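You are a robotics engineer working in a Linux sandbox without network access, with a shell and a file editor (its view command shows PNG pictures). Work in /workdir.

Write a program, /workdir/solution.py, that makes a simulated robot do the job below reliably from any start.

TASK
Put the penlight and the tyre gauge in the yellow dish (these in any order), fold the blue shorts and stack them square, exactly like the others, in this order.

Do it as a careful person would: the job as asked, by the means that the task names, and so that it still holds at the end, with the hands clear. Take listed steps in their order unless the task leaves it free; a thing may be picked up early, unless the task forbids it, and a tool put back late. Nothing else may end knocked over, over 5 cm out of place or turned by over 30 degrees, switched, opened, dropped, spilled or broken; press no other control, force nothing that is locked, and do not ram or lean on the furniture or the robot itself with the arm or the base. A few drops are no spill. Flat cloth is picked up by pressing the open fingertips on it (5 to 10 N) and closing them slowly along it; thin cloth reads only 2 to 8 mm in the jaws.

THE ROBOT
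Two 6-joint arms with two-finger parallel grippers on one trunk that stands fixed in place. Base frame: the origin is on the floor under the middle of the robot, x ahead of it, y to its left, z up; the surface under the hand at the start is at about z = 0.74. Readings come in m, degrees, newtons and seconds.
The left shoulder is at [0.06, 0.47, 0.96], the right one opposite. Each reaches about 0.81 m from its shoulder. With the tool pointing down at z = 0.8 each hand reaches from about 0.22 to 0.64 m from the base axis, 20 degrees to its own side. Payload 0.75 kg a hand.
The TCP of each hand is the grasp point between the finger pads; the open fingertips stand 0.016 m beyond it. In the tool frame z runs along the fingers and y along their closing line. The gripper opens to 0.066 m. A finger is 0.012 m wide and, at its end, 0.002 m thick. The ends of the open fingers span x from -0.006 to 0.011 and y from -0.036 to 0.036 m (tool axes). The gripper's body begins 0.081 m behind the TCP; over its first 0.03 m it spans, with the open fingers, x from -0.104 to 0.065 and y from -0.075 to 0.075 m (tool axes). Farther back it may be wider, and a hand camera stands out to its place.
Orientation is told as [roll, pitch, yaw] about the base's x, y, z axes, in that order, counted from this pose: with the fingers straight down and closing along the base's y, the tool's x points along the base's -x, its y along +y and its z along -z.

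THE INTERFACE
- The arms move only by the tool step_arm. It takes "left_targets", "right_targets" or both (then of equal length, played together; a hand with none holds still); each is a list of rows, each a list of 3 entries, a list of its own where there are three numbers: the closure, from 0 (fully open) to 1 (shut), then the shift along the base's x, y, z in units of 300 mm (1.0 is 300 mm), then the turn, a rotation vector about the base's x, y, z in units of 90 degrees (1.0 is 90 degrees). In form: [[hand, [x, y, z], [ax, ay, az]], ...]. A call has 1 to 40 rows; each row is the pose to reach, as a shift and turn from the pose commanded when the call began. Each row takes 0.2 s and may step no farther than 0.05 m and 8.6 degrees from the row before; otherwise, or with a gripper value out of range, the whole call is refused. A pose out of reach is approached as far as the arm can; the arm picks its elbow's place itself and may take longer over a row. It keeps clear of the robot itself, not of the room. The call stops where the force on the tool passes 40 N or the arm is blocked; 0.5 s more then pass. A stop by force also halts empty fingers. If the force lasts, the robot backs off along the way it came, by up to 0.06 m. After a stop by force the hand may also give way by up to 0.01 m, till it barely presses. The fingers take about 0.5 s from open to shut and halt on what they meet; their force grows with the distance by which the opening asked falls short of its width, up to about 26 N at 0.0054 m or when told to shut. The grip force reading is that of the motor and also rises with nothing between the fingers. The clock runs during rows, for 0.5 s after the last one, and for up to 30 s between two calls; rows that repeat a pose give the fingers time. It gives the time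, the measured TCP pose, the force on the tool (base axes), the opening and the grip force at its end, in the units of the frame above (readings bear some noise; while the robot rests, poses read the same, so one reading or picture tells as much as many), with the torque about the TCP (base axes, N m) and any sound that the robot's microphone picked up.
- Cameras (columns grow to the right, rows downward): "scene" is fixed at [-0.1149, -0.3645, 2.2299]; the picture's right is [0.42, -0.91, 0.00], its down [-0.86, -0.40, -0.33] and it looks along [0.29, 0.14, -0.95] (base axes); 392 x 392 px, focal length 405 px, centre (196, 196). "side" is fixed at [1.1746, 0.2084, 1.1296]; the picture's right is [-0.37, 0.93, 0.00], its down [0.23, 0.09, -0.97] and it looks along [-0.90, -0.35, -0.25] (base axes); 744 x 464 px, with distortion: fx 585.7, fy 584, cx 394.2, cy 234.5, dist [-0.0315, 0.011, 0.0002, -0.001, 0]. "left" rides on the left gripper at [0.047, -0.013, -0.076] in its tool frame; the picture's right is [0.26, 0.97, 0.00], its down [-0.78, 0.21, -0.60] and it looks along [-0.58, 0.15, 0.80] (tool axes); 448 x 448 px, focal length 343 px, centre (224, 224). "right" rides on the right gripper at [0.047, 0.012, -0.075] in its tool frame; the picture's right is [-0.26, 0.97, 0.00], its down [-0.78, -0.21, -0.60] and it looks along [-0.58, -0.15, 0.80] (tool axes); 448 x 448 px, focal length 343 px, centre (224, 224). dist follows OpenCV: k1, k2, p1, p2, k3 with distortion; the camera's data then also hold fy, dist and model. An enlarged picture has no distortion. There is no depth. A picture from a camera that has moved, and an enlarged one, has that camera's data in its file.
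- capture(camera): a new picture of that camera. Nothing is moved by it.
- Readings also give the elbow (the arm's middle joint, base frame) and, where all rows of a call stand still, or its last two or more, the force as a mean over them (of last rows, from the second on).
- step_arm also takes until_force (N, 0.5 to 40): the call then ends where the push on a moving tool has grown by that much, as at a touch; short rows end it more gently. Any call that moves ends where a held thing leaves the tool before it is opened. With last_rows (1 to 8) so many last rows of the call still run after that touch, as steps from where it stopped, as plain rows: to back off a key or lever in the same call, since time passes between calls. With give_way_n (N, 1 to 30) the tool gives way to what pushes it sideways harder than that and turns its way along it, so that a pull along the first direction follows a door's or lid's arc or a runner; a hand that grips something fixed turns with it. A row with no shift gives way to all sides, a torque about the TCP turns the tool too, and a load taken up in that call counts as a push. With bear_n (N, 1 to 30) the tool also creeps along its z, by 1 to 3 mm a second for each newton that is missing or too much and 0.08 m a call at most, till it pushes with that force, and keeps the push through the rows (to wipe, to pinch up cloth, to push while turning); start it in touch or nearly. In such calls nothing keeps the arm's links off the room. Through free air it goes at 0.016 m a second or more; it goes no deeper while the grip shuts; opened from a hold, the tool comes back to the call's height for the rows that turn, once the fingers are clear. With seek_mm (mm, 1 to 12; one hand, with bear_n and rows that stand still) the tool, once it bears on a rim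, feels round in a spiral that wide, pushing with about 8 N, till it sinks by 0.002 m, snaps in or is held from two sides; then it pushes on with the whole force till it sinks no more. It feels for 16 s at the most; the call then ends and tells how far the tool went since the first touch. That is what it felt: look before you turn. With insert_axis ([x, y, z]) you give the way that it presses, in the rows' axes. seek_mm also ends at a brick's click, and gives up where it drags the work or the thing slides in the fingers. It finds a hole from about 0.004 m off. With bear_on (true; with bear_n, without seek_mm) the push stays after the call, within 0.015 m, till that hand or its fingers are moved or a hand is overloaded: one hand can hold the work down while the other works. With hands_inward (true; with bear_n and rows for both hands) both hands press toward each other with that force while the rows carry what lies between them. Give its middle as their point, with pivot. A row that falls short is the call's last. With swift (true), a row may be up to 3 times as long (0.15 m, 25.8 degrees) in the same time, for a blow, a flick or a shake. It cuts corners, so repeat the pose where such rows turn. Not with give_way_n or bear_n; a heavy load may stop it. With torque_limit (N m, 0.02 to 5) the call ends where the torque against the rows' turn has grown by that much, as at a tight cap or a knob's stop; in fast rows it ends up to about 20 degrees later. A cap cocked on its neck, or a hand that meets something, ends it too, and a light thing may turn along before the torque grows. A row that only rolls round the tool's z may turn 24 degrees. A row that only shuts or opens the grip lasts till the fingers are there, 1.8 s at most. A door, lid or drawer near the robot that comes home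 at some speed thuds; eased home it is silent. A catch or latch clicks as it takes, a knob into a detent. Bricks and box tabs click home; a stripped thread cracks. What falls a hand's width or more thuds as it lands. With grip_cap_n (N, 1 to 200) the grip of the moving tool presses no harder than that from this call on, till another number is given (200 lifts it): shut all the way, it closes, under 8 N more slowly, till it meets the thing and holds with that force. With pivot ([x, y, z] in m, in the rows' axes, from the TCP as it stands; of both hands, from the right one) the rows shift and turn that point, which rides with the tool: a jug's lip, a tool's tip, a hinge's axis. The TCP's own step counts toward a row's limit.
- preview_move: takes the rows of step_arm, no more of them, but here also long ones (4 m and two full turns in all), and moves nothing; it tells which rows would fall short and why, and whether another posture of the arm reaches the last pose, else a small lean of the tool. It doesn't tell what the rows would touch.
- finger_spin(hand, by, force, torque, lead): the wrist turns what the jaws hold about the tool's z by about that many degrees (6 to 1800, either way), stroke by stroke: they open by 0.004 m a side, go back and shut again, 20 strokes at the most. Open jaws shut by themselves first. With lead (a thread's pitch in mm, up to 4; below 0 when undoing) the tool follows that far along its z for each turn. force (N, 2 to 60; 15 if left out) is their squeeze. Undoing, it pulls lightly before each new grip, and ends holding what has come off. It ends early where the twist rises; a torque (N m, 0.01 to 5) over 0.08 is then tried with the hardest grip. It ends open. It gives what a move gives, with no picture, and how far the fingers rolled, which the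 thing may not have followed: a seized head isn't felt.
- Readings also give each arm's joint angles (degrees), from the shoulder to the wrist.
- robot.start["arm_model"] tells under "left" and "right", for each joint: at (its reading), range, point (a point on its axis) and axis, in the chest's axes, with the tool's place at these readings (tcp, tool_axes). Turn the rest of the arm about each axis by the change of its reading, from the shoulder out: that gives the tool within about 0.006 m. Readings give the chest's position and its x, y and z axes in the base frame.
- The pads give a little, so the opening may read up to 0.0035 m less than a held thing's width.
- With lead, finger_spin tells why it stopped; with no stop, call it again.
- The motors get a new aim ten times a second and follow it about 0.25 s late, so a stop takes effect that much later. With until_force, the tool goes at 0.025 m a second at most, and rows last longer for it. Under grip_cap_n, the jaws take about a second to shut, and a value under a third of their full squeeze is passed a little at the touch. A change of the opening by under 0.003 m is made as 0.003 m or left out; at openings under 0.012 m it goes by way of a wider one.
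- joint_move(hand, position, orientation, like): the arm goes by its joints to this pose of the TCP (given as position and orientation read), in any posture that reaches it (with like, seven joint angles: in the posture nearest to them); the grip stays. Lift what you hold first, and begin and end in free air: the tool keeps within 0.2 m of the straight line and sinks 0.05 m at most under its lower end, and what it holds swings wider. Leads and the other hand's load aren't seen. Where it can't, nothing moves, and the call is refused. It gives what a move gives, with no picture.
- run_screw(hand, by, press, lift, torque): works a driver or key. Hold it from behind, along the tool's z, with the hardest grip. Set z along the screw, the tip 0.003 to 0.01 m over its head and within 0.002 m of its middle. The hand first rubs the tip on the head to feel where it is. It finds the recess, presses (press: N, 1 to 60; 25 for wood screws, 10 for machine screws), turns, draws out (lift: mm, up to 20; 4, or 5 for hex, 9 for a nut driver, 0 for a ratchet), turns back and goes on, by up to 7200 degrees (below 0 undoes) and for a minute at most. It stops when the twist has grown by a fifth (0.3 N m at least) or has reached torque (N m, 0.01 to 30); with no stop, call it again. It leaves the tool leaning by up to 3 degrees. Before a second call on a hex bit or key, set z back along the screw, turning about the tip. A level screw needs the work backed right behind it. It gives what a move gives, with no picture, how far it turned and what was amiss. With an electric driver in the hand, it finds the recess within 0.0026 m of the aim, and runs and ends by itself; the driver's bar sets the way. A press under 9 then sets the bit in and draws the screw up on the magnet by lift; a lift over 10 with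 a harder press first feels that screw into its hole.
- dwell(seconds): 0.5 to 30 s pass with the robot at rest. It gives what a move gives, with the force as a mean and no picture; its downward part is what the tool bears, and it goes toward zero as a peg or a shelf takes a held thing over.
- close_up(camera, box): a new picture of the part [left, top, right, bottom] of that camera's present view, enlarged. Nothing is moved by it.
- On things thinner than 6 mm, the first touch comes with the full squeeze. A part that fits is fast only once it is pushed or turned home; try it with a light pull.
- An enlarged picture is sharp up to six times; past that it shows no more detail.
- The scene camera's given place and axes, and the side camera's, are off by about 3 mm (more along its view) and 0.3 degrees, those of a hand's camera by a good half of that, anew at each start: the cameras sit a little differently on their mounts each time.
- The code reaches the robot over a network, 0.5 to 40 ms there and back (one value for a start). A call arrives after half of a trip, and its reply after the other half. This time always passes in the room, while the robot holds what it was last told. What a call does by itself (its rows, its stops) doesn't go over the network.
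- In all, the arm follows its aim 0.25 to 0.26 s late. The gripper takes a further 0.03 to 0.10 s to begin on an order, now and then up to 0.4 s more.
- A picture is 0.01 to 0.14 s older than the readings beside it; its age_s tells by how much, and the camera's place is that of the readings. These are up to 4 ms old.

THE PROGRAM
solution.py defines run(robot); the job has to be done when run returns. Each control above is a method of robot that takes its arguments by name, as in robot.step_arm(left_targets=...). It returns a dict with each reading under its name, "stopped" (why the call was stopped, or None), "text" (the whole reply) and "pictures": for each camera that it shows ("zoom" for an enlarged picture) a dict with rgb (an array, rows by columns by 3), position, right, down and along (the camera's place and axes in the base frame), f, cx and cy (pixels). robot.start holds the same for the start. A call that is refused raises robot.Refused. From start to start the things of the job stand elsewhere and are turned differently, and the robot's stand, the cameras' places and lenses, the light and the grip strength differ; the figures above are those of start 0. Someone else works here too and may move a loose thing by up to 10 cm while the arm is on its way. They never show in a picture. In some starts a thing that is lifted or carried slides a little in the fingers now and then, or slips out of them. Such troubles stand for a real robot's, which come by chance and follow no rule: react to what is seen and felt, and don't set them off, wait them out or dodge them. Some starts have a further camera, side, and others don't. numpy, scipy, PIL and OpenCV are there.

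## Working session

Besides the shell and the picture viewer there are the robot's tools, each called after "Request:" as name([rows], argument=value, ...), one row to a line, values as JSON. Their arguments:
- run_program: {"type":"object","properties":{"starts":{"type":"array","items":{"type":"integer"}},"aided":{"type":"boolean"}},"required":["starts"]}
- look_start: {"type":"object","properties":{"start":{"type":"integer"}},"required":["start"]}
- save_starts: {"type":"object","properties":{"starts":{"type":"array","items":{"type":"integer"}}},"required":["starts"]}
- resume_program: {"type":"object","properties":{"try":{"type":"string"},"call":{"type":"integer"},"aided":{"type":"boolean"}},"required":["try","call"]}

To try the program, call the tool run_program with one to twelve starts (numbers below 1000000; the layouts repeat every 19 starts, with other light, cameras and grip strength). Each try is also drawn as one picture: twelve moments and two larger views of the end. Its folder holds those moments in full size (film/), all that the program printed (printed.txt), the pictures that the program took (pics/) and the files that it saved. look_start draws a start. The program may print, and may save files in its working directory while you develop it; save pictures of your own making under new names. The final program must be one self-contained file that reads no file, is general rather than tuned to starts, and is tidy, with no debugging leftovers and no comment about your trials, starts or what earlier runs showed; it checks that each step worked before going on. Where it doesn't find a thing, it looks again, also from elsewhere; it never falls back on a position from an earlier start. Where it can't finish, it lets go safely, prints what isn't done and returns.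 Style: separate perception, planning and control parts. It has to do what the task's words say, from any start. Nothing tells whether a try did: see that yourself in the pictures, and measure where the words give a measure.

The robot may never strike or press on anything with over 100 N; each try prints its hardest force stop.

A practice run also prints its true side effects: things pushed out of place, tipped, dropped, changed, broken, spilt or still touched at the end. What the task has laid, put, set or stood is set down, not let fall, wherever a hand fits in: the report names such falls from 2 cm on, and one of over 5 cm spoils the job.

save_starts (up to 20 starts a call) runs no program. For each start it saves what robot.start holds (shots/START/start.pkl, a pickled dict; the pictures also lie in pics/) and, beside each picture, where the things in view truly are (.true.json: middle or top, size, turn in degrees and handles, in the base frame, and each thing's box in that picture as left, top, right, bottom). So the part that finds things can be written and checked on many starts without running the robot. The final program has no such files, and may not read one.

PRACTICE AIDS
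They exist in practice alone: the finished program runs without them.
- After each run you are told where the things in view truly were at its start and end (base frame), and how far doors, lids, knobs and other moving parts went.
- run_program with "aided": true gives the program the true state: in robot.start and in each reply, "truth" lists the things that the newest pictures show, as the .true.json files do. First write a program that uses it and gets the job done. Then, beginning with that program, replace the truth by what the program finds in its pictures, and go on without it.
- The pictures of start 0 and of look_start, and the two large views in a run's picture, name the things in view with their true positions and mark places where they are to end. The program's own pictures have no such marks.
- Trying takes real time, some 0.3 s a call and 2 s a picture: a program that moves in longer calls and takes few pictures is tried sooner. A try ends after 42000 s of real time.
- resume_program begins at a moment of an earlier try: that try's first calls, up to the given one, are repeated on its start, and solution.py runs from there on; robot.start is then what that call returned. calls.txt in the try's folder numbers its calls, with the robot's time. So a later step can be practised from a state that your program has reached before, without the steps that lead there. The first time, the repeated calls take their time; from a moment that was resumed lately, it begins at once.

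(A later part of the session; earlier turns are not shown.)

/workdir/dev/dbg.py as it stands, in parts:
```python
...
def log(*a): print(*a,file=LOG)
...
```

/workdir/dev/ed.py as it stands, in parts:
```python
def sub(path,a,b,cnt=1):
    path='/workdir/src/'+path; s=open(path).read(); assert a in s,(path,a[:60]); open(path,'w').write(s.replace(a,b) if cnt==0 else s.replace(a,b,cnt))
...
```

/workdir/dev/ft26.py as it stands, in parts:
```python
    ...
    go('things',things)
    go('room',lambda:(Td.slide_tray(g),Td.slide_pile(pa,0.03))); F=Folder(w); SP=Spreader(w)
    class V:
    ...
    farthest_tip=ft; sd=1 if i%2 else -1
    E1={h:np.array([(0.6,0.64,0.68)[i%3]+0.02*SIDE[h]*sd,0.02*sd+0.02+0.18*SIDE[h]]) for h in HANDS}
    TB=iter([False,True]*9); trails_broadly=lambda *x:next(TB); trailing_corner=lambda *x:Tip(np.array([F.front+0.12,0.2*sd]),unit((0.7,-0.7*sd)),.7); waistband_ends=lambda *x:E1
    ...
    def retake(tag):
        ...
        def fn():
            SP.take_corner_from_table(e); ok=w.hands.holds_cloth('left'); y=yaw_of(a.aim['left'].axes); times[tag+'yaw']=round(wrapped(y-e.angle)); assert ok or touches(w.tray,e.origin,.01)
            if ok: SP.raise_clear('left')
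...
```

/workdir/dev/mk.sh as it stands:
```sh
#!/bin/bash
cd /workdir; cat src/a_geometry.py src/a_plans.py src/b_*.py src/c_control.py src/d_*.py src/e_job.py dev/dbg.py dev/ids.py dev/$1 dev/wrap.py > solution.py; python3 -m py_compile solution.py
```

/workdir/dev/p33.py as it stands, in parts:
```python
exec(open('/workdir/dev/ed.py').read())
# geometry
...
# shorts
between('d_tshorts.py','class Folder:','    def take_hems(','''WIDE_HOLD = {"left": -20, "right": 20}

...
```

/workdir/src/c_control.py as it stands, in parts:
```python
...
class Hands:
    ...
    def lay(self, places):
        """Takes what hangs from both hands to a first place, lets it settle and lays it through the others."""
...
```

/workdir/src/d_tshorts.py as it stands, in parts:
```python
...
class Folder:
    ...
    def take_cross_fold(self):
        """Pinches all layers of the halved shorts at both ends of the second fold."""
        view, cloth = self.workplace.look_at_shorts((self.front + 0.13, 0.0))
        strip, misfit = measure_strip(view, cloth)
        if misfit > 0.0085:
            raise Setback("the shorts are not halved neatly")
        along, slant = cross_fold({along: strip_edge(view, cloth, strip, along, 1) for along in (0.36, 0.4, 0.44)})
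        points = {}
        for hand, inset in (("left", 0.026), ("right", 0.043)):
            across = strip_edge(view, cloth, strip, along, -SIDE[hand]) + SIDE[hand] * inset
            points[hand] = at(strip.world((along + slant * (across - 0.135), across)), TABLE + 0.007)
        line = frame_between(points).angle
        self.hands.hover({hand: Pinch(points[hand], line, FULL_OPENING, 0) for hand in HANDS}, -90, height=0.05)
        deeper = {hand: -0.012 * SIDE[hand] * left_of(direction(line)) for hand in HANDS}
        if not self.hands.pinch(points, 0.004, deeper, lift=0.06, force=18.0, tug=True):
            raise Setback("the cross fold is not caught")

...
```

```bash
cd /workdir && cat > dev/t_pk2.py <<'E'
import glob,re,sys,numpy as np
NEAR={**{i:.185 for i in (1,3,5,6,9,11,18)},**{i:.235 for i in (0,12,14,16,17)},**{i:.285 for i in (4,7,10,15)},**{i:.335 for i in (2,8,13)}}
R=[]
for d in sorted(glob.glob('/workdir/runs/03[2-9]*')+glob.glob('/workdir/runs/04*')):
    if len(sys.argv)>1 and sys.argv[1] not in d: continue
    try: L=open(d+'/log.txt').read().split('\n')
    except: continue
    s=int(d.split('start')[1]); st=cf=sp=lay=hov=None
    for i,l in enumerate(L):
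        if 'measure_strip' in l: st=l.split()[-1].strip(')')
        if '= cross_fold' in l: cf=l.split()[-1].strip(')')
        if '= span 0.26 ' in l: sp=l.split()[-1]
        if 'hover<take_cross' in l: hov=re.findall(r' y(-?\d+) t(-?\d+)',l)
        if 'lay<fold_across' in l: lay=re.findall(r' o([\d.]+) g\d+ y(-?\d+)',l)
        if 'measure_pack' in l and hov and lay:
            m=re.search(r'(-?[\d.]+)\) ([\d.]+)x([\d.]+)\), ([\d.]+)',l); a,ln,w,mf=map(float,m.groups())
            ok=mf<=0.0121 and .256<ln<.3 and .292<w<.335
            R.append((int(hov[1][1]),int(hov[0][1]),NEAR[s%19],d[-12:].replace('_start',':'),'strip',st,'slant',cf,'span',sp,'L',*lay[0],'R',*lay[1],'|',a,ln,w,mf,'ok' if ok else 'BAD')); hov=None
for r in sorted(R): print(*r)
E
python3 dev/t_pk2.py
```

```text
0 1 0.235 037:245 strip 0.006 slant 0.009 span 0.216 L 0.0059 -87 R 0.007 -87 | 3.5 0.272 0.307 0.006 ok
0 11 0.185 037:246 strip 0.007 slant 0.090 span 0.2 L 0.0062 -86 R 0.006 -85 | 12.0 0.274 0.315 0.008 ok
0 12 0.235 034:183 strip 0.003 slant 0.068 span 0.213 L 0.0053 -88 R 0.0059 -88 | 1.5 0.296 0.298 0.008 ok
1 8 0.185 036:218 strip 0.007 slant 0.068 span 0.198 L 0.0047 -98 R 0.0059 -88 | 9.5 0.275 0.313 0.012 ok
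1 8 0.235 035:207 strip 0.006 slant 0.090 span 0.19 L 0.0066 -103 R 0.0059 -87 | 5.5 0.258 0.306 0.008 ok
1 18 0.185 037:239 strip 0.008 slant 0.090 span 0.182 L 0.0046 -101 R 0.0067 -92 | 8.5 0.282 0.289 0.011 BAD
3 0 0.185 036:212 strip 0.004 slant 0.003 span 0.208 L 0.0055 -89 R 0.0065 -89 | 6.5 0.281 0.283 0.007 BAD
3 1 0.185 038:248 strip 0.007 slant 0.000 span 0.219 L 0.0066 -89 R 0.0053 -88 | 11.0 0.27 0.309 0.009 ok
3 8 0.185 036:218 strip 0.008 slant 0.050 span 0.211 L 0.0056 -87 R 0.0062 -87 | 12.0 0.306 0.325 0.018 BAD
4 4 0.185 032:138 strip 0.004 slant 0.035 span None L 0.0046 -88 R 0.0042 -88 | 0.9 0.276 0.312 0.006 ok
4 7 0.235 037:242 strip 0.004 slant 0.050 span 0.209 L 0.0063 -87 R 0.0063 -87 | 5.5 0.285 0.311 0.007 ok
4 8 0.185 032:142 strip 0.003 slant 0.015 span None L 0.0045 -88 R 0.0073 -88 | 1.2 0.287 0.298 0.008 ok
4 8 0.185 038:265 strip 0.004 slant 0.090 span 0.201 L 0.0059 -87 R 0.0055 -87 | 5.5 0.27 0.324 0.009 ok
4 12 0.235 034:171 strip 0.004 slant 0.090 span 0.203 L 0.0054 -88 R 0.0077 -87 | 6.0 0.266 0.3 0.009 ok
5 8 0.185 038:256 strip 0.004 slant 0.044 span 0.206 L 0.0067 -88 R 0.007 -88 | 5.0 0.281 0.306 0.007 ok
8 1 0.235 037:245 strip 0.006 slant 0.027 span 0.212 L 0.0076 -88 R 0.0039 -87 | 0.0 0.29 0.349 0.009 BAD
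8 8 0.235 036:221 strip 0.003 slant 0.050 span 0.21 L 0.0063 -88 R 0.0076 -88 | 0.0 0.276 0.318 0.009 ok
8 9 0.185 038:252 strip 0.004 slant 0.003 span 0.218 L 0.0061 -89 R 0.0054 -89 | 2.0 0.265 0.318 0.01 ok
8 15 0.235 037:242 strip 0.003 slant 0.090 span 0.208 L 0.0072 -87 R 0.0039 -87 | 2.0 0.314 0.343 0.013 BAD
8 17 0.235 038:259 strip 0.003 slant 0.090 span 0.2 L 0.0061 -89 R 0.0072 -89 | 2.5 0.266 0.297 0.004 ok
8 24 0.235 033:168 strip 0.005 slant 0.085 span 0.192 L 0.0062 -88 R 0.0074 -88 | 11.0 0.281 0.294 0.008 ok
12 11 0.185 034:189 strip 0.009 slant 0.000 span 0.2 L 0.0058 -87 R 0.0065 -82 | 3.5 0.283 0.356 0.017 BAD
12 12 0.185 032:134 strip 0.005 slant 0.050 span None L 0.0051 -88 R 0.0053 -87 | 17.9 0.275 0.314 0.007 ok
12 12 0.185 032:144 strip 0.004 slant 0.074 span None L 0.0043 -93 R 0.0062 -88 | 9.7 0.277 0.29 0.008 BAD
12 12 0.185 033:155 strip 0.004 slant 0.050 span 0.215 L 0.0043 -89 R 0.0059 -88 | 6.0 0.294 0.293 0.007 ok
12 12 0.185 036:227 strip 0.003 slant 0.050 span 0.202 L 0.0067 -88 R 0.0067 -88 | 4.0 0.26 0.316 0.009 ok
12 13 0.185 033:170 strip 0.005 slant 0.015 span 0.215 L 0.0064 -87 R 0.0066 -87 | 3.0 0.264 0.313 0.01 ok
12 16 0.235 033:152 strip 0.003 slant 0.074 span 0.211 L 0.0059 -86 R 0.007 -86 | 0.0 0.254 0.314 0.007 BAD
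12 19 0.235 035:202 strip 0.007 slant 0.090 span 0.195 L 0.007 -95 R 0.0083 -94 | 7.5 0.295 0.281 0.01 BAD
12 20 0.235 037:228 strip 0.004 slant 0.090 span 0.202 L 0.0077 -89 R 0.0072 -88 | 7.0 0.261 0.307 0.009 ok
12 20 0.235 038:263 strip 0.004 slant 0.090 span 0.203 L 0.0057 -88 R 0.0071 -88 | 6.5 0.275 0.316 0.009 ok
12 23 0.235 032:145 strip 0.003 slant 0.085 span None L 0.0069 -89 R 0.006 -88 | 3.1 0.283 0.305 0.006 ok
12 27 0.335 033:154 strip 0.011 slant 0.085 span 0.187 L 0.0053 -94 R 0.0092 -92 | 12.0 0.302 0.305 0.013 BAD
15 24 0.285 034:186 strip 0.009 slant 0.019 span 0.205 L 0.005 -90 R 0.0058 -79 | 4.5 0.288 0.317 0.01 ok
16 11 0.235 034:171 strip 0.005 slant 0.000 span 0.223 L 0.0061 -89 R 0.0075 -84 | 3.0 0.255 0.301 0.008 BAD
16 20 0.185 036:210 strip 0.004 slant 0.085 span 0.2 L 0.0065 -89 R 0.0058 -84 | 12.0 0.256 0.298 0.012 BAD
16 24 0.285 036:216 strip 0.004 slant 0.088 span 0.219 L 0.0078 -88 R 0.0065 -87 | 4.5 0.28 0.31 0.006 ok
16 25 0.285 035:197 strip 0.008 slant 0.058 span 0.2 L 0.0083 -90 R 0.0069 -90 | 7.5 0.28 0.319 0.014 BAD
16 32 0.285 037:243 strip 0.005 slant 0.090 span 0.192 L 0.0054 -89 R 0.006 -87 | 7.0 0.274 0.307 0.01 ok
16 36 0.285 034:178 strip 0.005 slant 0.090 span 0.192 L 0.0077 -89 R 0.0082 -88 | 7.0 0.257 0.298 0.01 ok
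20 27 0.285 035:205 strip 0.008 slant 0.019 span 0.219 L 0.0042 -89 R 0.0068 -78 | 3.5 0.281 0.333 0.01 ok
20 32 0.285 037:243 strip 0.006 slant 0.032 span 0.206 L 0.0069 -88 R 0.0061 -87 | 0.0 0.272 0.333 0.012 ok
20 35 0.285 037:238 strip 0.006 slant 0.090 span 0.189 L 0.0061 -87 R 0.009 -81 | 6.0 0.264 0.303 0.006 ok
20 36 0.285 033:156 strip 0.006 slant 0.085 span 0.18 L 0.0042 -87 R 0.007 -82 | 7.0 0.257 0.275 0.016 BAD
20 36 0.285 033:162 strip 0.003 slant 0.085 span 0.198 L 0.0036 -87 R 0.0061 -81 | 0.0 0.249 0.342 0.016 BAD
20 36 0.285 033:167 strip 0.005 slant 0.079 span 0.199 L 0.0065 -89 R 0.0059 -82 | 7.0 0.265 0.312 0.011 ok
23 36 0.285 038:251 strip 0.005 slant 0.085 span 0.185 L 0.0058 -88 R 0.0065 -73 | 0.0 0.252 0.325 0.012 BAD
23 36 0.335 036:222 strip 0.005 slant 0.090 span 0.222 L 0.0041 -87 R 0.0062 -71 | 12.0 0.271 0.291 0.01 BAD
23 47 0.335 033:160 strip 0.004 slant 0.085 span 0.183 L 0.006 -88 R 0.0068 -73 | 11.5 0.276 0.257 0.012 BAD
24 28 0.285 036:213 strip 0.006 slant 0.038 span 0.21 L 0.0061 -88 R 0.0067 -73 | 5.0 0.265 0.349 0.012 BAD
24 32 0.285 037:238 strip 0.004 slant 0.072 span 0.211 L 0.0058 -89 R 0.0072 -78 | 9.5 0.264 0.287 0.01 BAD
24 40 0.285 032:140 strip 0.004 slant 0.079 span None L 0.0058 -88 R 0.0065 -82 | 11.0 0.281 0.315 0.007 ok
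24 41 0.285 038:254 strip 0.005 slant 0.090 span 0.206 L 0.0058 -87 R 0.006 -83 | 10.0 0.293 0.304 0.007 ok
27 36 0.335 038:255 strip 0.004 slant 0.073 span 0.205 L 0.0066 -88 R 0.0068 -64 | 10.0 0.287 0.284 0.009 BAD
28 44 0.335 038:249 strip 0.006 slant 0.090 span 0.198 L 0.0042 -93 R 0.0062 -73 | 12.0 0.288 0.284 0.01 BAD
28 46 0.335 037:236 strip 0.006 slant 0.090 span 0.197 L 0.0066 -87 R 0.0064 -68 | 0.0 0.261 0.333 0.01 ok
31 44 0.335 034:179 strip 0.004 slant 0.090 span 0.205 L 0.0064 -89 R 0.0046 -65 | 0.0 0.251 0.318 0.014 BAD
```

```bash
cd /workdir && cat > /tmp/t2.py <<'E'
import glob,re
for d in sorted(glob.glob('/workdir/runs/03[3-9]*')):
    try: L=open(d+'/log.txt').read().split('\n')
    except: continue
    seq=None
    for l in L:
        if 'hover<take_cross' in l: seq=[]; t=re.findall(r' t(-?\d+)',l)
        if seq is not None:
            if 'pinch<take_cross' in l or 'tug<pinch' in l or 'lay<fold_across' in l: seq.append(l.split('] ')[1][0]+':'+','.join(h+str(round(float(o)*1e4)) for h,o in re.findall(r'\| ([lr]) .*? o([\d.]+)',l)))
            if 'measure_pack' in l or 'SETBACK' in l:
                if sum(s[0]=='p' for s in seq)>1 or min(map(int,re.findall(r'\d+',seq[-1])))<52: print(d[-12:],t,*seq,l[-28:])
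                seq=None
E
python3 /tmp/t2.py
```

```text
033_start154 ['27', '12'] p:l21,r109 p:l55 t:l55,r105 l:l53,r99 l:l53,r92 ] 12.0) 0.302x0.305), 0.013)
033_start155 ['12', '12'] p:l45,r65 t:l43,r65 l:l41,r58 l:l43,r59 2] 6.0) 0.294x0.293), 0.007)
033_start156 ['36', '20'] p:l44,r76 t:l44,r72 l:l42,r68 l:l42,r70 9] 7.0) 0.257x0.275), 0.016)
033_start162 ['36', '20'] p:l70,r75 t:l66,r75 l:l34,r71 l:l36,r61 2] 0.0) 0.249x0.342), 0.016)
034_start179 ['44', '31'] p:l67,r64 t:l67,r58 l:l64,r49 l:l64,r46 5] 0.0) 0.251x0.318), 0.014)
034_start181 ['40', '16'] p:l39,r81 p:l38 p:l38 p:l44 t:l43,r79 the cross fold is not caught
034_start186 ['24', '15'] p:l55,r60 t:l55,r60 l:l50,r60 l:l50,r58 7] 4.5) 0.288x0.317), 0.010)
035_start202 ['19', '12'] p:l19,r75 p:l75 t:l74,r72 l:l72,r78 l:l70,r83 1] 7.5) 0.295x0.281), 0.010)
035_start205 ['27', '20'] p:l55,r77 t:l55,r75 l:l42,r70 l:l42,r68 4] 3.5) 0.281x0.333), 0.010)
036_start218 ['8', '1'] p:l50,r65 t:l50,r65 l:l47,r62 l:l47,r59  ] 9.5) 0.275x0.313), 0.012)
036_start222 ['36', '23'] p:l52,r77 t:l50,r76 l:l45,r62 l:l41,r62 ] 12.0) 0.271x0.291), 0.010)
037_start239 ['18', '1'] p:l43,r72 t:l33,r72 p:l46 t:l46,r72 l:l45,r70 l:l46,r67 3] 8.5) 0.282x0.289), 0.011)
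037_start242 ['15', '8'] p:l84,r102 t:l84,r99 l:l72,r42 l:l72,r39 8] 2.0) 0.314x0.343), 0.013)
037_start245 ['1', '8'] p:l78,r101 t:l78,r90 l:l73,r45 l:l76,r39 7] 0.0) 0.290x0.349), 0.009)
038_start249 ['44', '28'] p:l16,r68 p:l50 t:l50,r65 l:l42,r60 l:l42,r62 ] 12.0) 0.288x0.284), 0.010)
```

```bash
cd /workdir && cat > /tmp/e2.py <<'E'
exec(open('/workdir/dev/ed.py').read())
sub('d_tshorts.py','''        points = {}
        for hand, inset in (("left", 0.026), ("right", 0.043)):''','''        points = {}
        # Farther out the left fingers have to lean back, so that their pads grip behind their tips.
        for hand, inset in (("left", np.interp(strip.origin[0], (0.28, 0.36), (0.026, 0.032))), ("right", 0.043)):''')
E
python3 /tmp/e2.py; sed -i "s/; F=Folder(w); SP=Spreader(w)/; F=Folder(w); SP=Spreader(w); w.tray=tray/; s/touches(w.tray,e.origin,.01)/touches(w.tray,e.origin,.05)/; s/0.02\*sd+0.02+0.18/0.02*sd+trail_past(tray).origin[1]+0.18/" dev/ft26.py; dev/mk.sh base.py && (FK=/tmp/fk python3 dev/ft26.py 0 1 2 3 4 5 6 7 8 9 & FK=/tmp/fk2 python3 dev/ft26.py 10 11 12 13 14 15 16 17 18; wait) 2>&1 | cut -c1-250; grep -c BAD /tmp/fk*/log.txt; grep -h -B1 BAD /tmp/fk/log.txt /tmp/fk2/log.txt | cut -c1-220;  grep -h "=====\|hover<take_cross" /tmp/fk/log.txt | sed -E 's/ e\[[^]]*\] F\[[^]]*\]//g' | cut -c1-200 | sed -n 5,10p; grep -h "=====\|hover<corner\|slide<\|hover<slide_tray" /tmp/fk/log.txt /tmp/fk2/log.txt | sed -E 's/ e\[[^]]*\] F\[[^]]*\]//g' | cut -c1-200 | grep -A5 "= 0\|= 14\|= 18"
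```

```text
0 774 [ 0.24  0.47 -0.93  0.26] [] {'relay': array([ 0.33, -0.02]), 'flatyaw': 134, 'stripyaw': 0, 'packyaw': 0}
10 817 [ 0.28  0.61 -0.82  0.31] [] {'relay': array([ 0.37, -0.02]), 'flatyaw': 10, 'stripyaw': 0, 'packyaw': 0}
1 828 [ 0.19  0.82 -0.6   0.26] [] {'relay': array([ 0.32, -0.02]), 'flatyaw': 10, 'stripyaw': 0, 'packyaw': 0}
11 824 [ 0.18  0.55 -0.86  0.26] [] {'relay': array([ 0.32, -0.02]), 'flatyaw': 10, 'stripyaw': 0, 'packyaw': 0}
12 824 [ 0.23  0.66 -0.77  0.26] [] {'relay': array([ 0.32, -0.02]), 'flatyaw': 10, 'stripyaw': 0, 'packyaw': 0}
2 820 [ 0.33  0.77 -0.56  0.36] [] {'relay': array([ 0.42, -0.02]), 'flatyaw': 10, 'stripyaw': 0, 'packyaw': 0}
13 825 [ 0.33  0.76 -0.66  0.35] [] {'relay': array([ 0.42, -0.02]), 'flatyaw': 10, 'stripyaw': 0, 'packyaw': 0}
3 814 [ 0.18  0.6  -0.82  0.26] [] {'relay': array([ 0.32, -0.02]), 'flatyaw': 10, 'stripyaw': 0, 'packyaw': 0}
14 795 [ 0.23  0.56 -0.86  0.26] [] {'relay': array([ 0.32, -0.02]), 'flatyaw': 134, 'stripyaw': 0, 'packyaw': 0}
4 819 [ 0.28  0.71 -0.72  0.31] [] {'relay': array([ 0.37, -0.02]), 'flatyaw': 10, 'stripyaw': 0, 'packyaw': 0}
15 814 [ 0.28  0.72 -0.71  0.31] [] {'relay': array([ 0.37, -0.02]), 'flatyaw': 10, 'stripyaw': 0, 'packyaw': 0}
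5 829 [ 0.18  0.72 -0.68  0.26] [] {'relay': array([ 0.32, -0.02]), 'flatyaw': 10, 'stripyaw': 0, 'packyaw': 0}
16 818 [ 0.25  0.66 -0.77  0.27] [] {'relay': array([ 0.34, -0.02]), 'flatyaw': 10, 'stripyaw': 0, 'packyaw': 0}
6 786 [ 0.18  0.6  -0.82  0.26] [] {'relay': array([ 0.32, -0.02]), 'flatyaw': 134, 'stripyaw': 0, 'packyaw': 0}
17 812 [ 0.23  0.56 -0.81  0.26] [] {'relay': array([ 0.32, -0.02]), 'flatyaw': 134, 'stripyaw': 0, 'packyaw': 0}
7 816 [ 0.28  0.62 -0.82  0.31] [] {'relay': array([ 0.37, -0.02]), 'flatyaw': 10, 'stripyaw': 0, 'packyaw': 0}
18 773 [ 0.18  0.5  -0.92  0.26] [] {'relay': array([ 0.32, -0.02]), 'flatyaw': 134, 'stripyaw': 0, 'packyaw': 0}
8 821 [ 0.33  0.76 -0.66  0.36] [] {'relay': array([ 0.42, -0.02]), 'flatyaw': 10, 'stripyaw': 0, 'packyaw': 0}
9 820 [ 0.18  0.7  -0.72  0.26] [] {'relay': array([ 0.32, -0.02]), 'flatyaw': 10, 'stripyaw': 0, 'packyaw': 0}
/tmp/fk/log.txt:1
/tmp/fk2/log.txt:1
/tmp/fk3/log.txt:0
#189 [382.6 rt14] refind_hems<take_hems | r [0.288 0.096 0.813] e[0 0 0] F[ 0 10 12] o0.066 g25 y9 t17
    >> BAD {'right': -5}
--
#183 [371.0 rt61] refind_hems<take_hems | r [0.269 0.097 0.814] e[0 0 0] F[ 0 10 12] o0.066 g25 y9 t14
    >> BAD {'right': -4}
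===== 2
#239 [478.2 rt24] hover<take_cross_fold | l [ 0.363 -0.04   0.808] o0.066 g25 y-9 t48 | r [ 0.546 -0.07   0.812] o0.066 g25 y-9 t24
===== 3
#231 [472.8 rt34] hover<take_cross_fold | l [ 0.281 -0.002  0.812] o0.066 g25 y-9 t20 | r [ 0.467 -0.032  0.813] o0.066 g25 y-9 t12
===== 4
#237 [474.6 rt44] hover<take_cross_fold | l [ 0.322 -0.023  0.81 ] o0.066 g25 y-9 t36 | r [ 0.507 -0.053  0.812] o0.066 g25 y-9 t20
===== 0
#20 [45.0 rt1] hover<slide_tray | l [0.391 0.042 0.843] o0.036 g25 y-91 t0
#29 [54.9 rt1] hover<corner | l [0.715 0.435 0.811] o0.045 g25 y-1 t32
#361 [763.3 rt10] hover<slide_tray | l [0.611 0.284 0.843] o0.036 g25 y-91 t8
===== 1
#20 [41.6 rt10] hover<slide_tray | l [0.54  0.625 0.843] o0.036 g25 y-3 t0
--
===== 14
#20 [43.6 rt39] hover<slide_tray | l [0.372 0.113 0.843] o0.036 g25 y-71 t0
#29 [53.5 rt39] hover<corner | l [0.696 0.464 0.812] o0.045 g25 y19 t24
#373 [784.7 rt48] hover<slide_tray | l [0.641 0.307 0.842] o0.036 g25 y-71 t16
===== 15
#20 [43.0 rt48] hover<slide_tray | l [0.612 0.581 0.843] o0.036 g25 y1 t0
--
===== 18
#20 [43.8 rt77] hover<slide_tray | l [0.313 0.215 0.843] o0.036 g25 y-96 t0
#29 [53.7 rt77] hover<corner | l [0.729 0.459 0.81 ] o0.045 g25 y-6 t36
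#361 [761.7 rt86] hover<slide_tray | l [0.613 0.315 0.843] o0.036 g25 y-96 t0
```

```bash
cd /workdir && cp -r src dev/src_039 && dev/mk.sh base.py && grep -n "^CAP" solution.py
```

```text
2460:CAP=11500
```

Request:
run_program(starts=[266,268,270,273,274,279,280,281,284,287,293,298], aided=true)

```text
start 266: the program ran to its end; ended at 1081 s after 646 calls; force stops 0; side effects: none; picture: runs/039_start266/film.png
truly, at the start (base frame, m): penlight middle [0.282, 0.1, 0.751], turned -90.0 degrees; yellow dish inside top [0.32, -0.67, 0.744], turned -90.0 degrees; tyre gauge middle [0.343, 0.278, 0.749], turned -22.0 degrees; blue shorts middle [0.521, 0.103, 0.777], its own corners (two of the hem, then the upper outer ends) [[0.509, 0.058, 0.745], [0.639, 0.064, 0.745], [0.64, 0.168, 0.75], [0.493, 0.197, 0.746]], the middle of its top edge [0.597, 0.122, 0.745], 18% lying open; grey laundry tray middle [0.542, 0.109, 0.762], turned -1.0 degrees
truly, at the end (base frame, m): penlight middle [0.305, -0.681, 0.755], turned -87.0 degrees; yellow dish inside top [0.32, -0.67, 0.744], turned -90.0 degrees; tyre gauge middle [0.338, -0.677, 0.753], turned -93.0 degrees; blue shorts middle [0.64, -0.646, 0.783], its own corners (two of the hem, then the upper outer ends) [[0.694, -0.775, 0.805], [0.686, -0.799, 0.792], [0.764, -0.713, 0.818], [0.794, -0.686, 0.781]], the middle of its top edge [0.805, -0.555, 0.794], 30% lying open; yellow dish middle [0.32, -0.67, 0.752], turned -90.0 degrees

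start 268: the program ran to its end; ended at 711 s after 464 calls; force stops 0; side effects: none; picture: runs/039_start268/film.png
truly, at the start (base frame, m): penlight middle [0.461, 0.478, 0.751], turned 80.0 degrees; yellow dish inside top [0.42, -0.37, 0.744], turned -90.0 degrees; tyre gauge middle [0.398, 0.481, 0.749], turned -108.0 degrees; blue shorts middle [0.644, 0.416, 0.777], its own corners (two of the hem, then the upper outer ends) [[0.632, 0.371, 0.745], [0.762, 0.376, 0.745], [0.764, 0.48, 0.75], [0.617, 0.51, 0.746]], the middle of its top edge [0.72, 0.434, 0.745], 18% lying open
truly, at the end (base frame, m): penlight middle [0.4, -0.351, 0.755], turned 87.0 degrees; yellow dish inside top [0.42, -0.371, 0.744], turned -90.0 degrees; tyre gauge middle [0.433, -0.366, 0.753], turned -92.0 degrees; blue shorts middle [0.685, -0.381, 0.785], its own corners (two of the hem, then the upper outer ends) [[0.741, -0.539, 0.793], [0.745, -0.499, 0.782], [0.823, -0.448, 0.78], [0.81, -0.397, 0.785]], the middle of its top edge [0.765, -0.307, 0.792], 27% lying open

start 270: the program ran to its end; ended at 1556 s after 1008 calls; force stops 1, the hardest at 40 N; side effects: work shorts is still touched; picture: runs/039_start270/film.png
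truly, at the start (base frame, m): penlight middle [0.353, 0.516, 0.751], turned 118.0 degrees; yellow dish inside top [0.37, -0.42, 0.744], turned -90.0 degrees; tyre gauge middle [0.527, 0.224, 0.749], turned -26.0 degrees; blue shorts middle [0.59, 0.456, 0.777], its own corners (two of the hem, then the upper outer ends) [[0.587, 0.41, 0.745], [0.714, 0.441, 0.745], [0.694, 0.544, 0.75], [0.544, 0.543, 0.746]], the middle of its top edge [0.661, 0.489, 0.745], 18% lying open; grey laundry tray middle [0.609, 0.466, 0.762], turned 10.0 degrees
truly, at the end (base frame, m): penlight middle [0.347, -0.41, 0.755], turned 93.0 degrees; yellow dish inside top [0.369, -0.42, 0.744], turned -90.0 degrees; tyre gauge middle [0.382, -0.427, 0.753], turned -89.0 degrees; blue shorts middle [0.634, 0.067, 0.751], its own corners (two of the hem, then the upper outer ends) [[0.373, 0.222, 0.75], [0.717, -0.223, 0.795], [0.513, 0.08, 0.758], [0.708, 0.26, 0.8]], the middle of its top edge [0.625, 0.21, 0.755], 54% lying open; folded blue shorts middle [0.689, -0.457, 0.748], turned -105.0 degrees; folded blue shorts middle [0.69, -0.468, 0.764], turned -103.0 degrees; grey laundry tray middle [0.61, 0.564, 0.762], turned 12.0 degrees; yellow dish middle [0.369, -0.42, 0.752], turned -90.0 degrees
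ERR KeyError('dev cap')

start 273: the program ran to its end; ended at 625 s after 401 calls; force stops 0; side effects: none; picture: runs/039_start273/film.png
truly, at the start (base frame, m): penlight middle [0.384, 0.471, 0.751], turned -126.0 degrees; yellow dish inside top [0.37, -0.52, 0.744], turned -90.0 degrees; tyre gauge middle [0.381, 0.287, 0.749], turned 149.0 degrees; blue shorts middle [0.6, 0.296, 0.777], its own corners (two of the hem, then the upper outer ends) [[0.58, 0.254, 0.745], [0.709, 0.236, 0.745], [0.73, 0.338, 0.75], [0.59, 0.394, 0.746]], the middle of its top edge [0.678, 0.3, 0.745], 18% lying open; grey laundry tray middle [0.621, 0.298, 0.762], turned -12.0 degrees
truly, at the end (base frame, m): penlight middle [0.346, -0.522, 0.755], turned -90.0 degrees; yellow dish inside top [0.37, -0.52, 0.744], turned -90.0 degrees; tyre gauge middle [0.38, -0.509, 0.753], turned 89.0 degrees; blue shorts middle [0.561, -0.537, 0.783], its own corners (two of the hem, then the upper outer ends) [[0.615, -0.71, 0.786], [0.615, -0.685, 0.774], [0.669, -0.59, 0.815], [0.685, -0.613, 0.787]], the middle of its top edge [0.722, -0.462, 0.789], 28% lying open; yellow dish middle [0.37, -0.52, 0.752], turned -90.0 degrees

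start 274: the program ran to its end; ended at 1608 s after 1008 calls; force stops 1, the hardest at 40 N; side effects: work shorts pile was pushed out of place; work shorts is still touched; picture: runs/039_start274/film.png
truly, at the start (base frame, m): penlight middle [0.439, 0.425, 0.751], turned 111.0 degrees; yellow dish inside top [0.42, -0.37, 0.744], turned -90.0 degrees; tyre gauge middle [0.399, 0.305, 0.749], turned 105.0 degrees; blue shorts middle [0.621, 0.473, 0.777], its own corners (two of the hem, then the upper outer ends) [[0.609, 0.428, 0.745], [0.74, 0.432, 0.745], [0.742, 0.537, 0.75], [0.594, 0.567, 0.746]], the middle of its top edge [0.697, 0.49, 0.745], 18% lying open; yellow dish middle [0.42, -0.37, 0.752], turned -90.0 degrees; folded blue shorts middle [0.724, -0.397, 0.764], turned -104.0 degrees
truly, at the end (base frame, m): penlight middle [0.396, -0.348, 0.755], turned 86.0 degrees; yellow dish inside top [0.42, -0.37, 0.744], turned -90.0 degrees; tyre gauge middle [0.431, -0.349, 0.753], turned 82.0 degrees; blue shorts middle [0.468, 0.147, 0.864], its own corners (two of the hem, then the upper outer ends) [[0.367, 0.061, 0.741], [0.422, 0.288, 1.185], [0.452, 0.22, 0.743], [0.499, -0.05, 0.743]], the middle of its top edge [0.416, 0.06, 0.744], 18% lying open; yellow dish middle [0.42, -0.37, 0.752], turned -90.0 degrees
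ERR KeyError('dev cap')

start 279: the program ran to its end; ended at 1630 s after 1052 calls; force stops 0; side effects: work shorts pile was pushed out of place; work shorts is still touched; picture: runs/039_start279/film.png
truly, at the start (base frame, m): penlight middle [0.425, 0.517, 0.751], turned -106.0 degrees; yellow dish inside top [0.42, -0.37, 0.744], turned -90.0 degrees; tyre gauge middle [0.37, 0.393, 0.749], turned 66.0 degrees; blue shorts middle [0.624, 0.47, 0.777], its own corners (two of the hem, then the upper outer ends) [[0.609, 0.426, 0.745], [0.74, 0.422, 0.745], [0.748, 0.526, 0.75], [0.603, 0.566, 0.746]], the middle of its top edge [0.701, 0.483, 0.745], 18% lying open
truly, at the end (base frame, m): penlight middle [0.4, -0.385, 0.755], turned -89.0 degrees; yellow dish inside top [0.42, -0.37, 0.744], turned -90.0 degrees; tyre gauge middle [0.435, -0.365, 0.753], turned 88.0 degrees; blue shorts middle [0.469, -0.035, 0.746], its own corners (two of the hem, then the upper outer ends) [[0.605, -0.276, 0.747], [0.601, -0.235, 0.757], [0.489, 0.207, 0.752], [0.538, 0.174, 0.751]], the middle of its top edge [0.369, 0.205, 0.754], 50% lying open; yellow dish middle [0.42, -0.37, 0.752], turned -90.0 degrees; folded blue shorts middle [0.716, -0.48, 0.748], turned -96.0 degrees; folded blue shorts middle [0.725, -0.484, 0.764], turned -94.0 degrees
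ERR KeyError('dev cap')

start 280: the program ran to its end; ended at 1073 s after 671 calls; force stops 0; side effects: none; picture: runs/039_start280/film.png
truly, at the start (base frame, m): penlight middle [0.311, 0.447, 0.751], turned -97.0 degrees; yellow dish inside top [0.32, -0.57, 0.744], turned -90.0 degrees; tyre gauge middle [0.282, 0.133, 0.749], turned 89.0 degrees; blue shorts middle [0.481, 0.196, 0.777], its own corners (two of the hem, then the upper outer ends) [[0.486, 0.149, 0.745], [0.606, 0.201, 0.745], [0.57, 0.299, 0.75], [0.422, 0.274, 0.746]], the middle of its top edge [0.546, 0.24, 0.745], 18% lying open; grey laundry tray middle [0.498, 0.209, 0.762], turned 19.0 degrees
truly, at the end (base frame, m): penlight middle [0.304, -0.575, 0.755], turned -86.0 degrees; yellow dish inside top [0.323, -0.57, 0.744], turned -89.0 degrees; tyre gauge middle [0.339, -0.559, 0.753], turned 92.0 degrees; blue shorts middle [0.521, -0.505, 0.782], its own corners (two of the hem, then the upper outer ends) [[0.578, -0.684, 0.753], [0.566, -0.656, 0.784], [0.657, -0.519, 0.814], [0.684, -0.524, 0.79]], the middle of its top edge [0.66, -0.358, 0.779], 32% lying open; yellow dish middle [0.323, -0.57, 0.752], turned -89.0 degrees

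start 281: the program ran to its end; ended at 1466 s after 886 calls; force stops 0; side effects: work shorts is still touched; picture: runs/039_start281/film.png
truly, at the start (base frame, m): penlight middle [0.379, 0.395, 0.751], turned -77.0 degrees; yellow dish inside top [0.37, -0.42, 0.744], turned -90.0 degrees; tyre gauge middle [0.548, 0.2, 0.749], turned -18.0 degrees; blue shorts middle [0.594, 0.459, 0.777], its own corners (two of the hem, then the upper outer ends) [[0.583, 0.414, 0.745], [0.714, 0.424, 0.745], [0.711, 0.529, 0.75], [0.563, 0.553, 0.746]], the middle of its top edge [0.669, 0.481, 0.745], 18% lying open; grey laundry tray middle [0.614, 0.466, 0.762], turned 1.0 degrees
truly, at the end (base frame, m): penlight middle [0.344, -0.428, 0.755], turned -96.0 degrees; yellow dish inside top [0.371, -0.424, 0.744], turned -90.0 degrees; tyre gauge middle [0.388, -0.419, 0.753], turned -99.0 degrees; blue shorts middle [0.504, 0.086, 0.758], its own corners (two of the hem, then the upper outer ends) [[0.281, -0.125, 0.755], [0.349, 0.315, 0.741], [0.71, 0.181, 0.761], [0.699, -0.056, 0.758]], the middle of its top edge [0.679, 0.072, 0.831], 66% lying open
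ERR KeyError('dev cap')

start 284: the program ran to its end; ended at 585 s after 394 calls; force stops 0; side effects: none; picture: runs/039_start284/film.png
truly, at the start (base frame, m): penlight middle [0.245, 0.14, 0.751], turned 156.0 degrees; yellow dish inside top [0.27, -0.62, 0.744], turned -90.0 degrees; tyre gauge middle [0.244, 0.372, 0.749], turned 61.0 degrees; blue shorts middle [0.448, 0.265, 0.777], its own corners (two of the hem, then the upper outer ends) [[0.432, 0.221, 0.745], [0.563, 0.217, 0.745], [0.572, 0.321, 0.75], [0.427, 0.361, 0.746]], the middle of its top edge [0.525, 0.278, 0.745], 18% lying open; grey laundry tray middle [0.469, 0.269, 0.762], turned -6.0 degrees
truly, at the end (base frame, m): penlight middle [0.253, -0.598, 0.755], turned 84.0 degrees; yellow dish inside top [0.271, -0.62, 0.744], turned -90.0 degrees; tyre gauge middle [0.289, -0.6, 0.753], turned 95.0 degrees; blue shorts middle [0.596, -0.628, 0.783], its own corners (two of the hem, then the upper outer ends) [[0.618, -0.795, 0.788], [0.591, -0.816, 0.778], [0.708, -0.729, 0.795], [0.722, -0.704, 0.778]], the middle of its top edge [0.773, -0.562, 0.792], 31% lying open; yellow dish middle [0.271, -0.62, 0.752], turned -90.0 degrees

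start 287: the program ran to its end; ended at 1630 s after 982 calls; force stops 5, the hardest at 46 N; side effects: work shorts pile was pushed out of place; work shorts is still touched; picture: runs/039_start287/film.png
truly, at the start (base frame, m): penlight middle [0.461, 0.478, 0.751], turned 80.0 degrees; yellow dish inside top [0.42, -0.37, 0.744], turned -90.0 degrees; tyre gauge middle [0.399, 0.481, 0.749], turned -108.0 degrees; blue shorts middle [0.644, 0.415, 0.777], its own corners (two of the hem, then the upper outer ends) [[0.632, 0.37, 0.745], [0.762, 0.375, 0.745], [0.764, 0.48, 0.75], [0.617, 0.51, 0.746]], the middle of its top edge [0.72, 0.434, 0.745], 18% lying open; yellow dish middle [0.42, -0.37, 0.752], turned -90.0 degrees; folded blue shorts middle [0.68, -0.392, 0.764], turned -88.0 degrees; folded blue shorts middle [0.673, -0.394, 0.748], turned -91.0 degrees; grey laundry tray middle [0.665, 0.421, 0.762], turned -2.0 degrees
truly, at the end (base frame, m): penlight middle [0.393, -0.372, 0.755], turned 84.0 degrees; yellow dish inside top [0.417, -0.372, 0.744], turned -90.0 degrees; tyre gauge middle [0.426, -0.383, 0.753], turned -94.0 degrees; blue shorts middle [0.458, 0.07, 1.046], its own corners (two of the hem, then the upper outer ends) [[0.5, 0.075, 0.905], [0.445, 0.029, 0.744], [0.452, 0.172, 1.033], [0.471, 0.084, 1.364]], the middle of its top edge [0.468, 0.119, 1.209], 12% lying open
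ERR KeyError('dev cap')

start 293: the program ran to its end; ended at 1574 s after 985 calls; force stops 0; side effects: work shorts pile was pushed out of place; work shorts is still touched; picture: runs/039_start293/film.png
truly, at the start (base frame, m): penlight middle [0.438, 0.425, 0.751], turned 111.0 degrees; yellow dish inside top [0.42, -0.37, 0.744], turned -90.0 degrees; tyre gauge middle [0.399, 0.305, 0.749], turned 105.0 degrees; blue shorts middle [0.621, 0.473, 0.777], its own corners (two of the hem, then the upper outer ends) [[0.609, 0.428, 0.745], [0.739, 0.432, 0.745], [0.741, 0.537, 0.75], [0.594, 0.567, 0.746]], the middle of its top edge [0.697, 0.491, 0.745], 18% lying open; grey laundry tray middle [0.642, 0.478, 0.762], turned -2.0 degrees
truly, at the end (base frame, m): penlight middle [0.383, -0.362, 0.755], turned 82.0 degrees; yellow dish inside top [0.403, -0.391, 0.744], turned -96.0 degrees; tyre gauge middle [0.416, -0.367, 0.753], turned 84.0 degrees; blue shorts middle [0.486, 0.019, 0.749], its own corners (two of the hem, then the upper outer ends) [[0.47, -0.303, 0.752], [0.537, 0.323, 0.765], [0.652, 0.193, 0.75], [0.62, -0.16, 0.773]], the middle of its top edge [0.642, 0.006, 0.743], 57% lying open; yellow dish middle [0.403, -0.391, 0.752], turned -96.0 degrees; folded blue shorts middle [0.746, -0.465, 0.764], turned -179.0 degrees; grey laundry tray middle [0.644, 0.54, 0.762], turned -3.0 degrees; folded blue shorts middle [0.743, -0.456, 0.748], turned 179.0 degrees
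ERR KeyError('dev cap')

start 298: the program ran to its end; ended at 1586 s after 1009 calls; force stops 3, the hardest at 40 N; side effects: work shorts pile was pushed out of place; picture: runs/039_start298/film.png
truly, at the start (base frame, m): penlight middle [0.425, 0.517, 0.751], turned -106.0 degrees; yellow dish inside top [0.42, -0.37, 0.744], turned -90.0 degrees; tyre gauge middle [0.37, 0.393, 0.749], turned 66.0 degrees; blue shorts middle [0.624, 0.47, 0.777], its own corners (two of the hem, then the upper outer ends) [[0.609, 0.426, 0.745], [0.74, 0.422, 0.745], [0.748, 0.526, 0.75], [0.603, 0.566, 0.746]], the middle of its top edge [0.701, 0.483, 0.745], 18% lying open
truly, at the end (base frame, m): penlight middle [0.397, -0.377, 0.755], turned -86.0 degrees; yellow dish inside top [0.42, -0.37, 0.744], turned -90.0 degrees; tyre gauge middle [0.431, -0.364, 0.753], turned 90.0 degrees; blue shorts middle [0.5, 0.08, 0.749], its own corners (two of the hem, then the upper outer ends) [[0.373, -0.161, 0.749], [0.408, 0.383, 0.741], [0.653, 0.246, 0.768], [0.658, -0.095, 0.749]], the middle of its top edge [0.66, 0.066, 0.743], 58% lying open; grey laundry tray middle [0.663, 0.554, 0.762], turned -8.0 degrees; yellow dish middle [0.42, -0.37, 0.752], turned -90.0 degrees; folded blue shorts middle [0.709, -0.48, 0.748], turned -98.0 degrees; folded blue shorts middle [0.717, -0.487, 0.764], turned -96.0 degrees
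ERR KeyError('dev cap')
```

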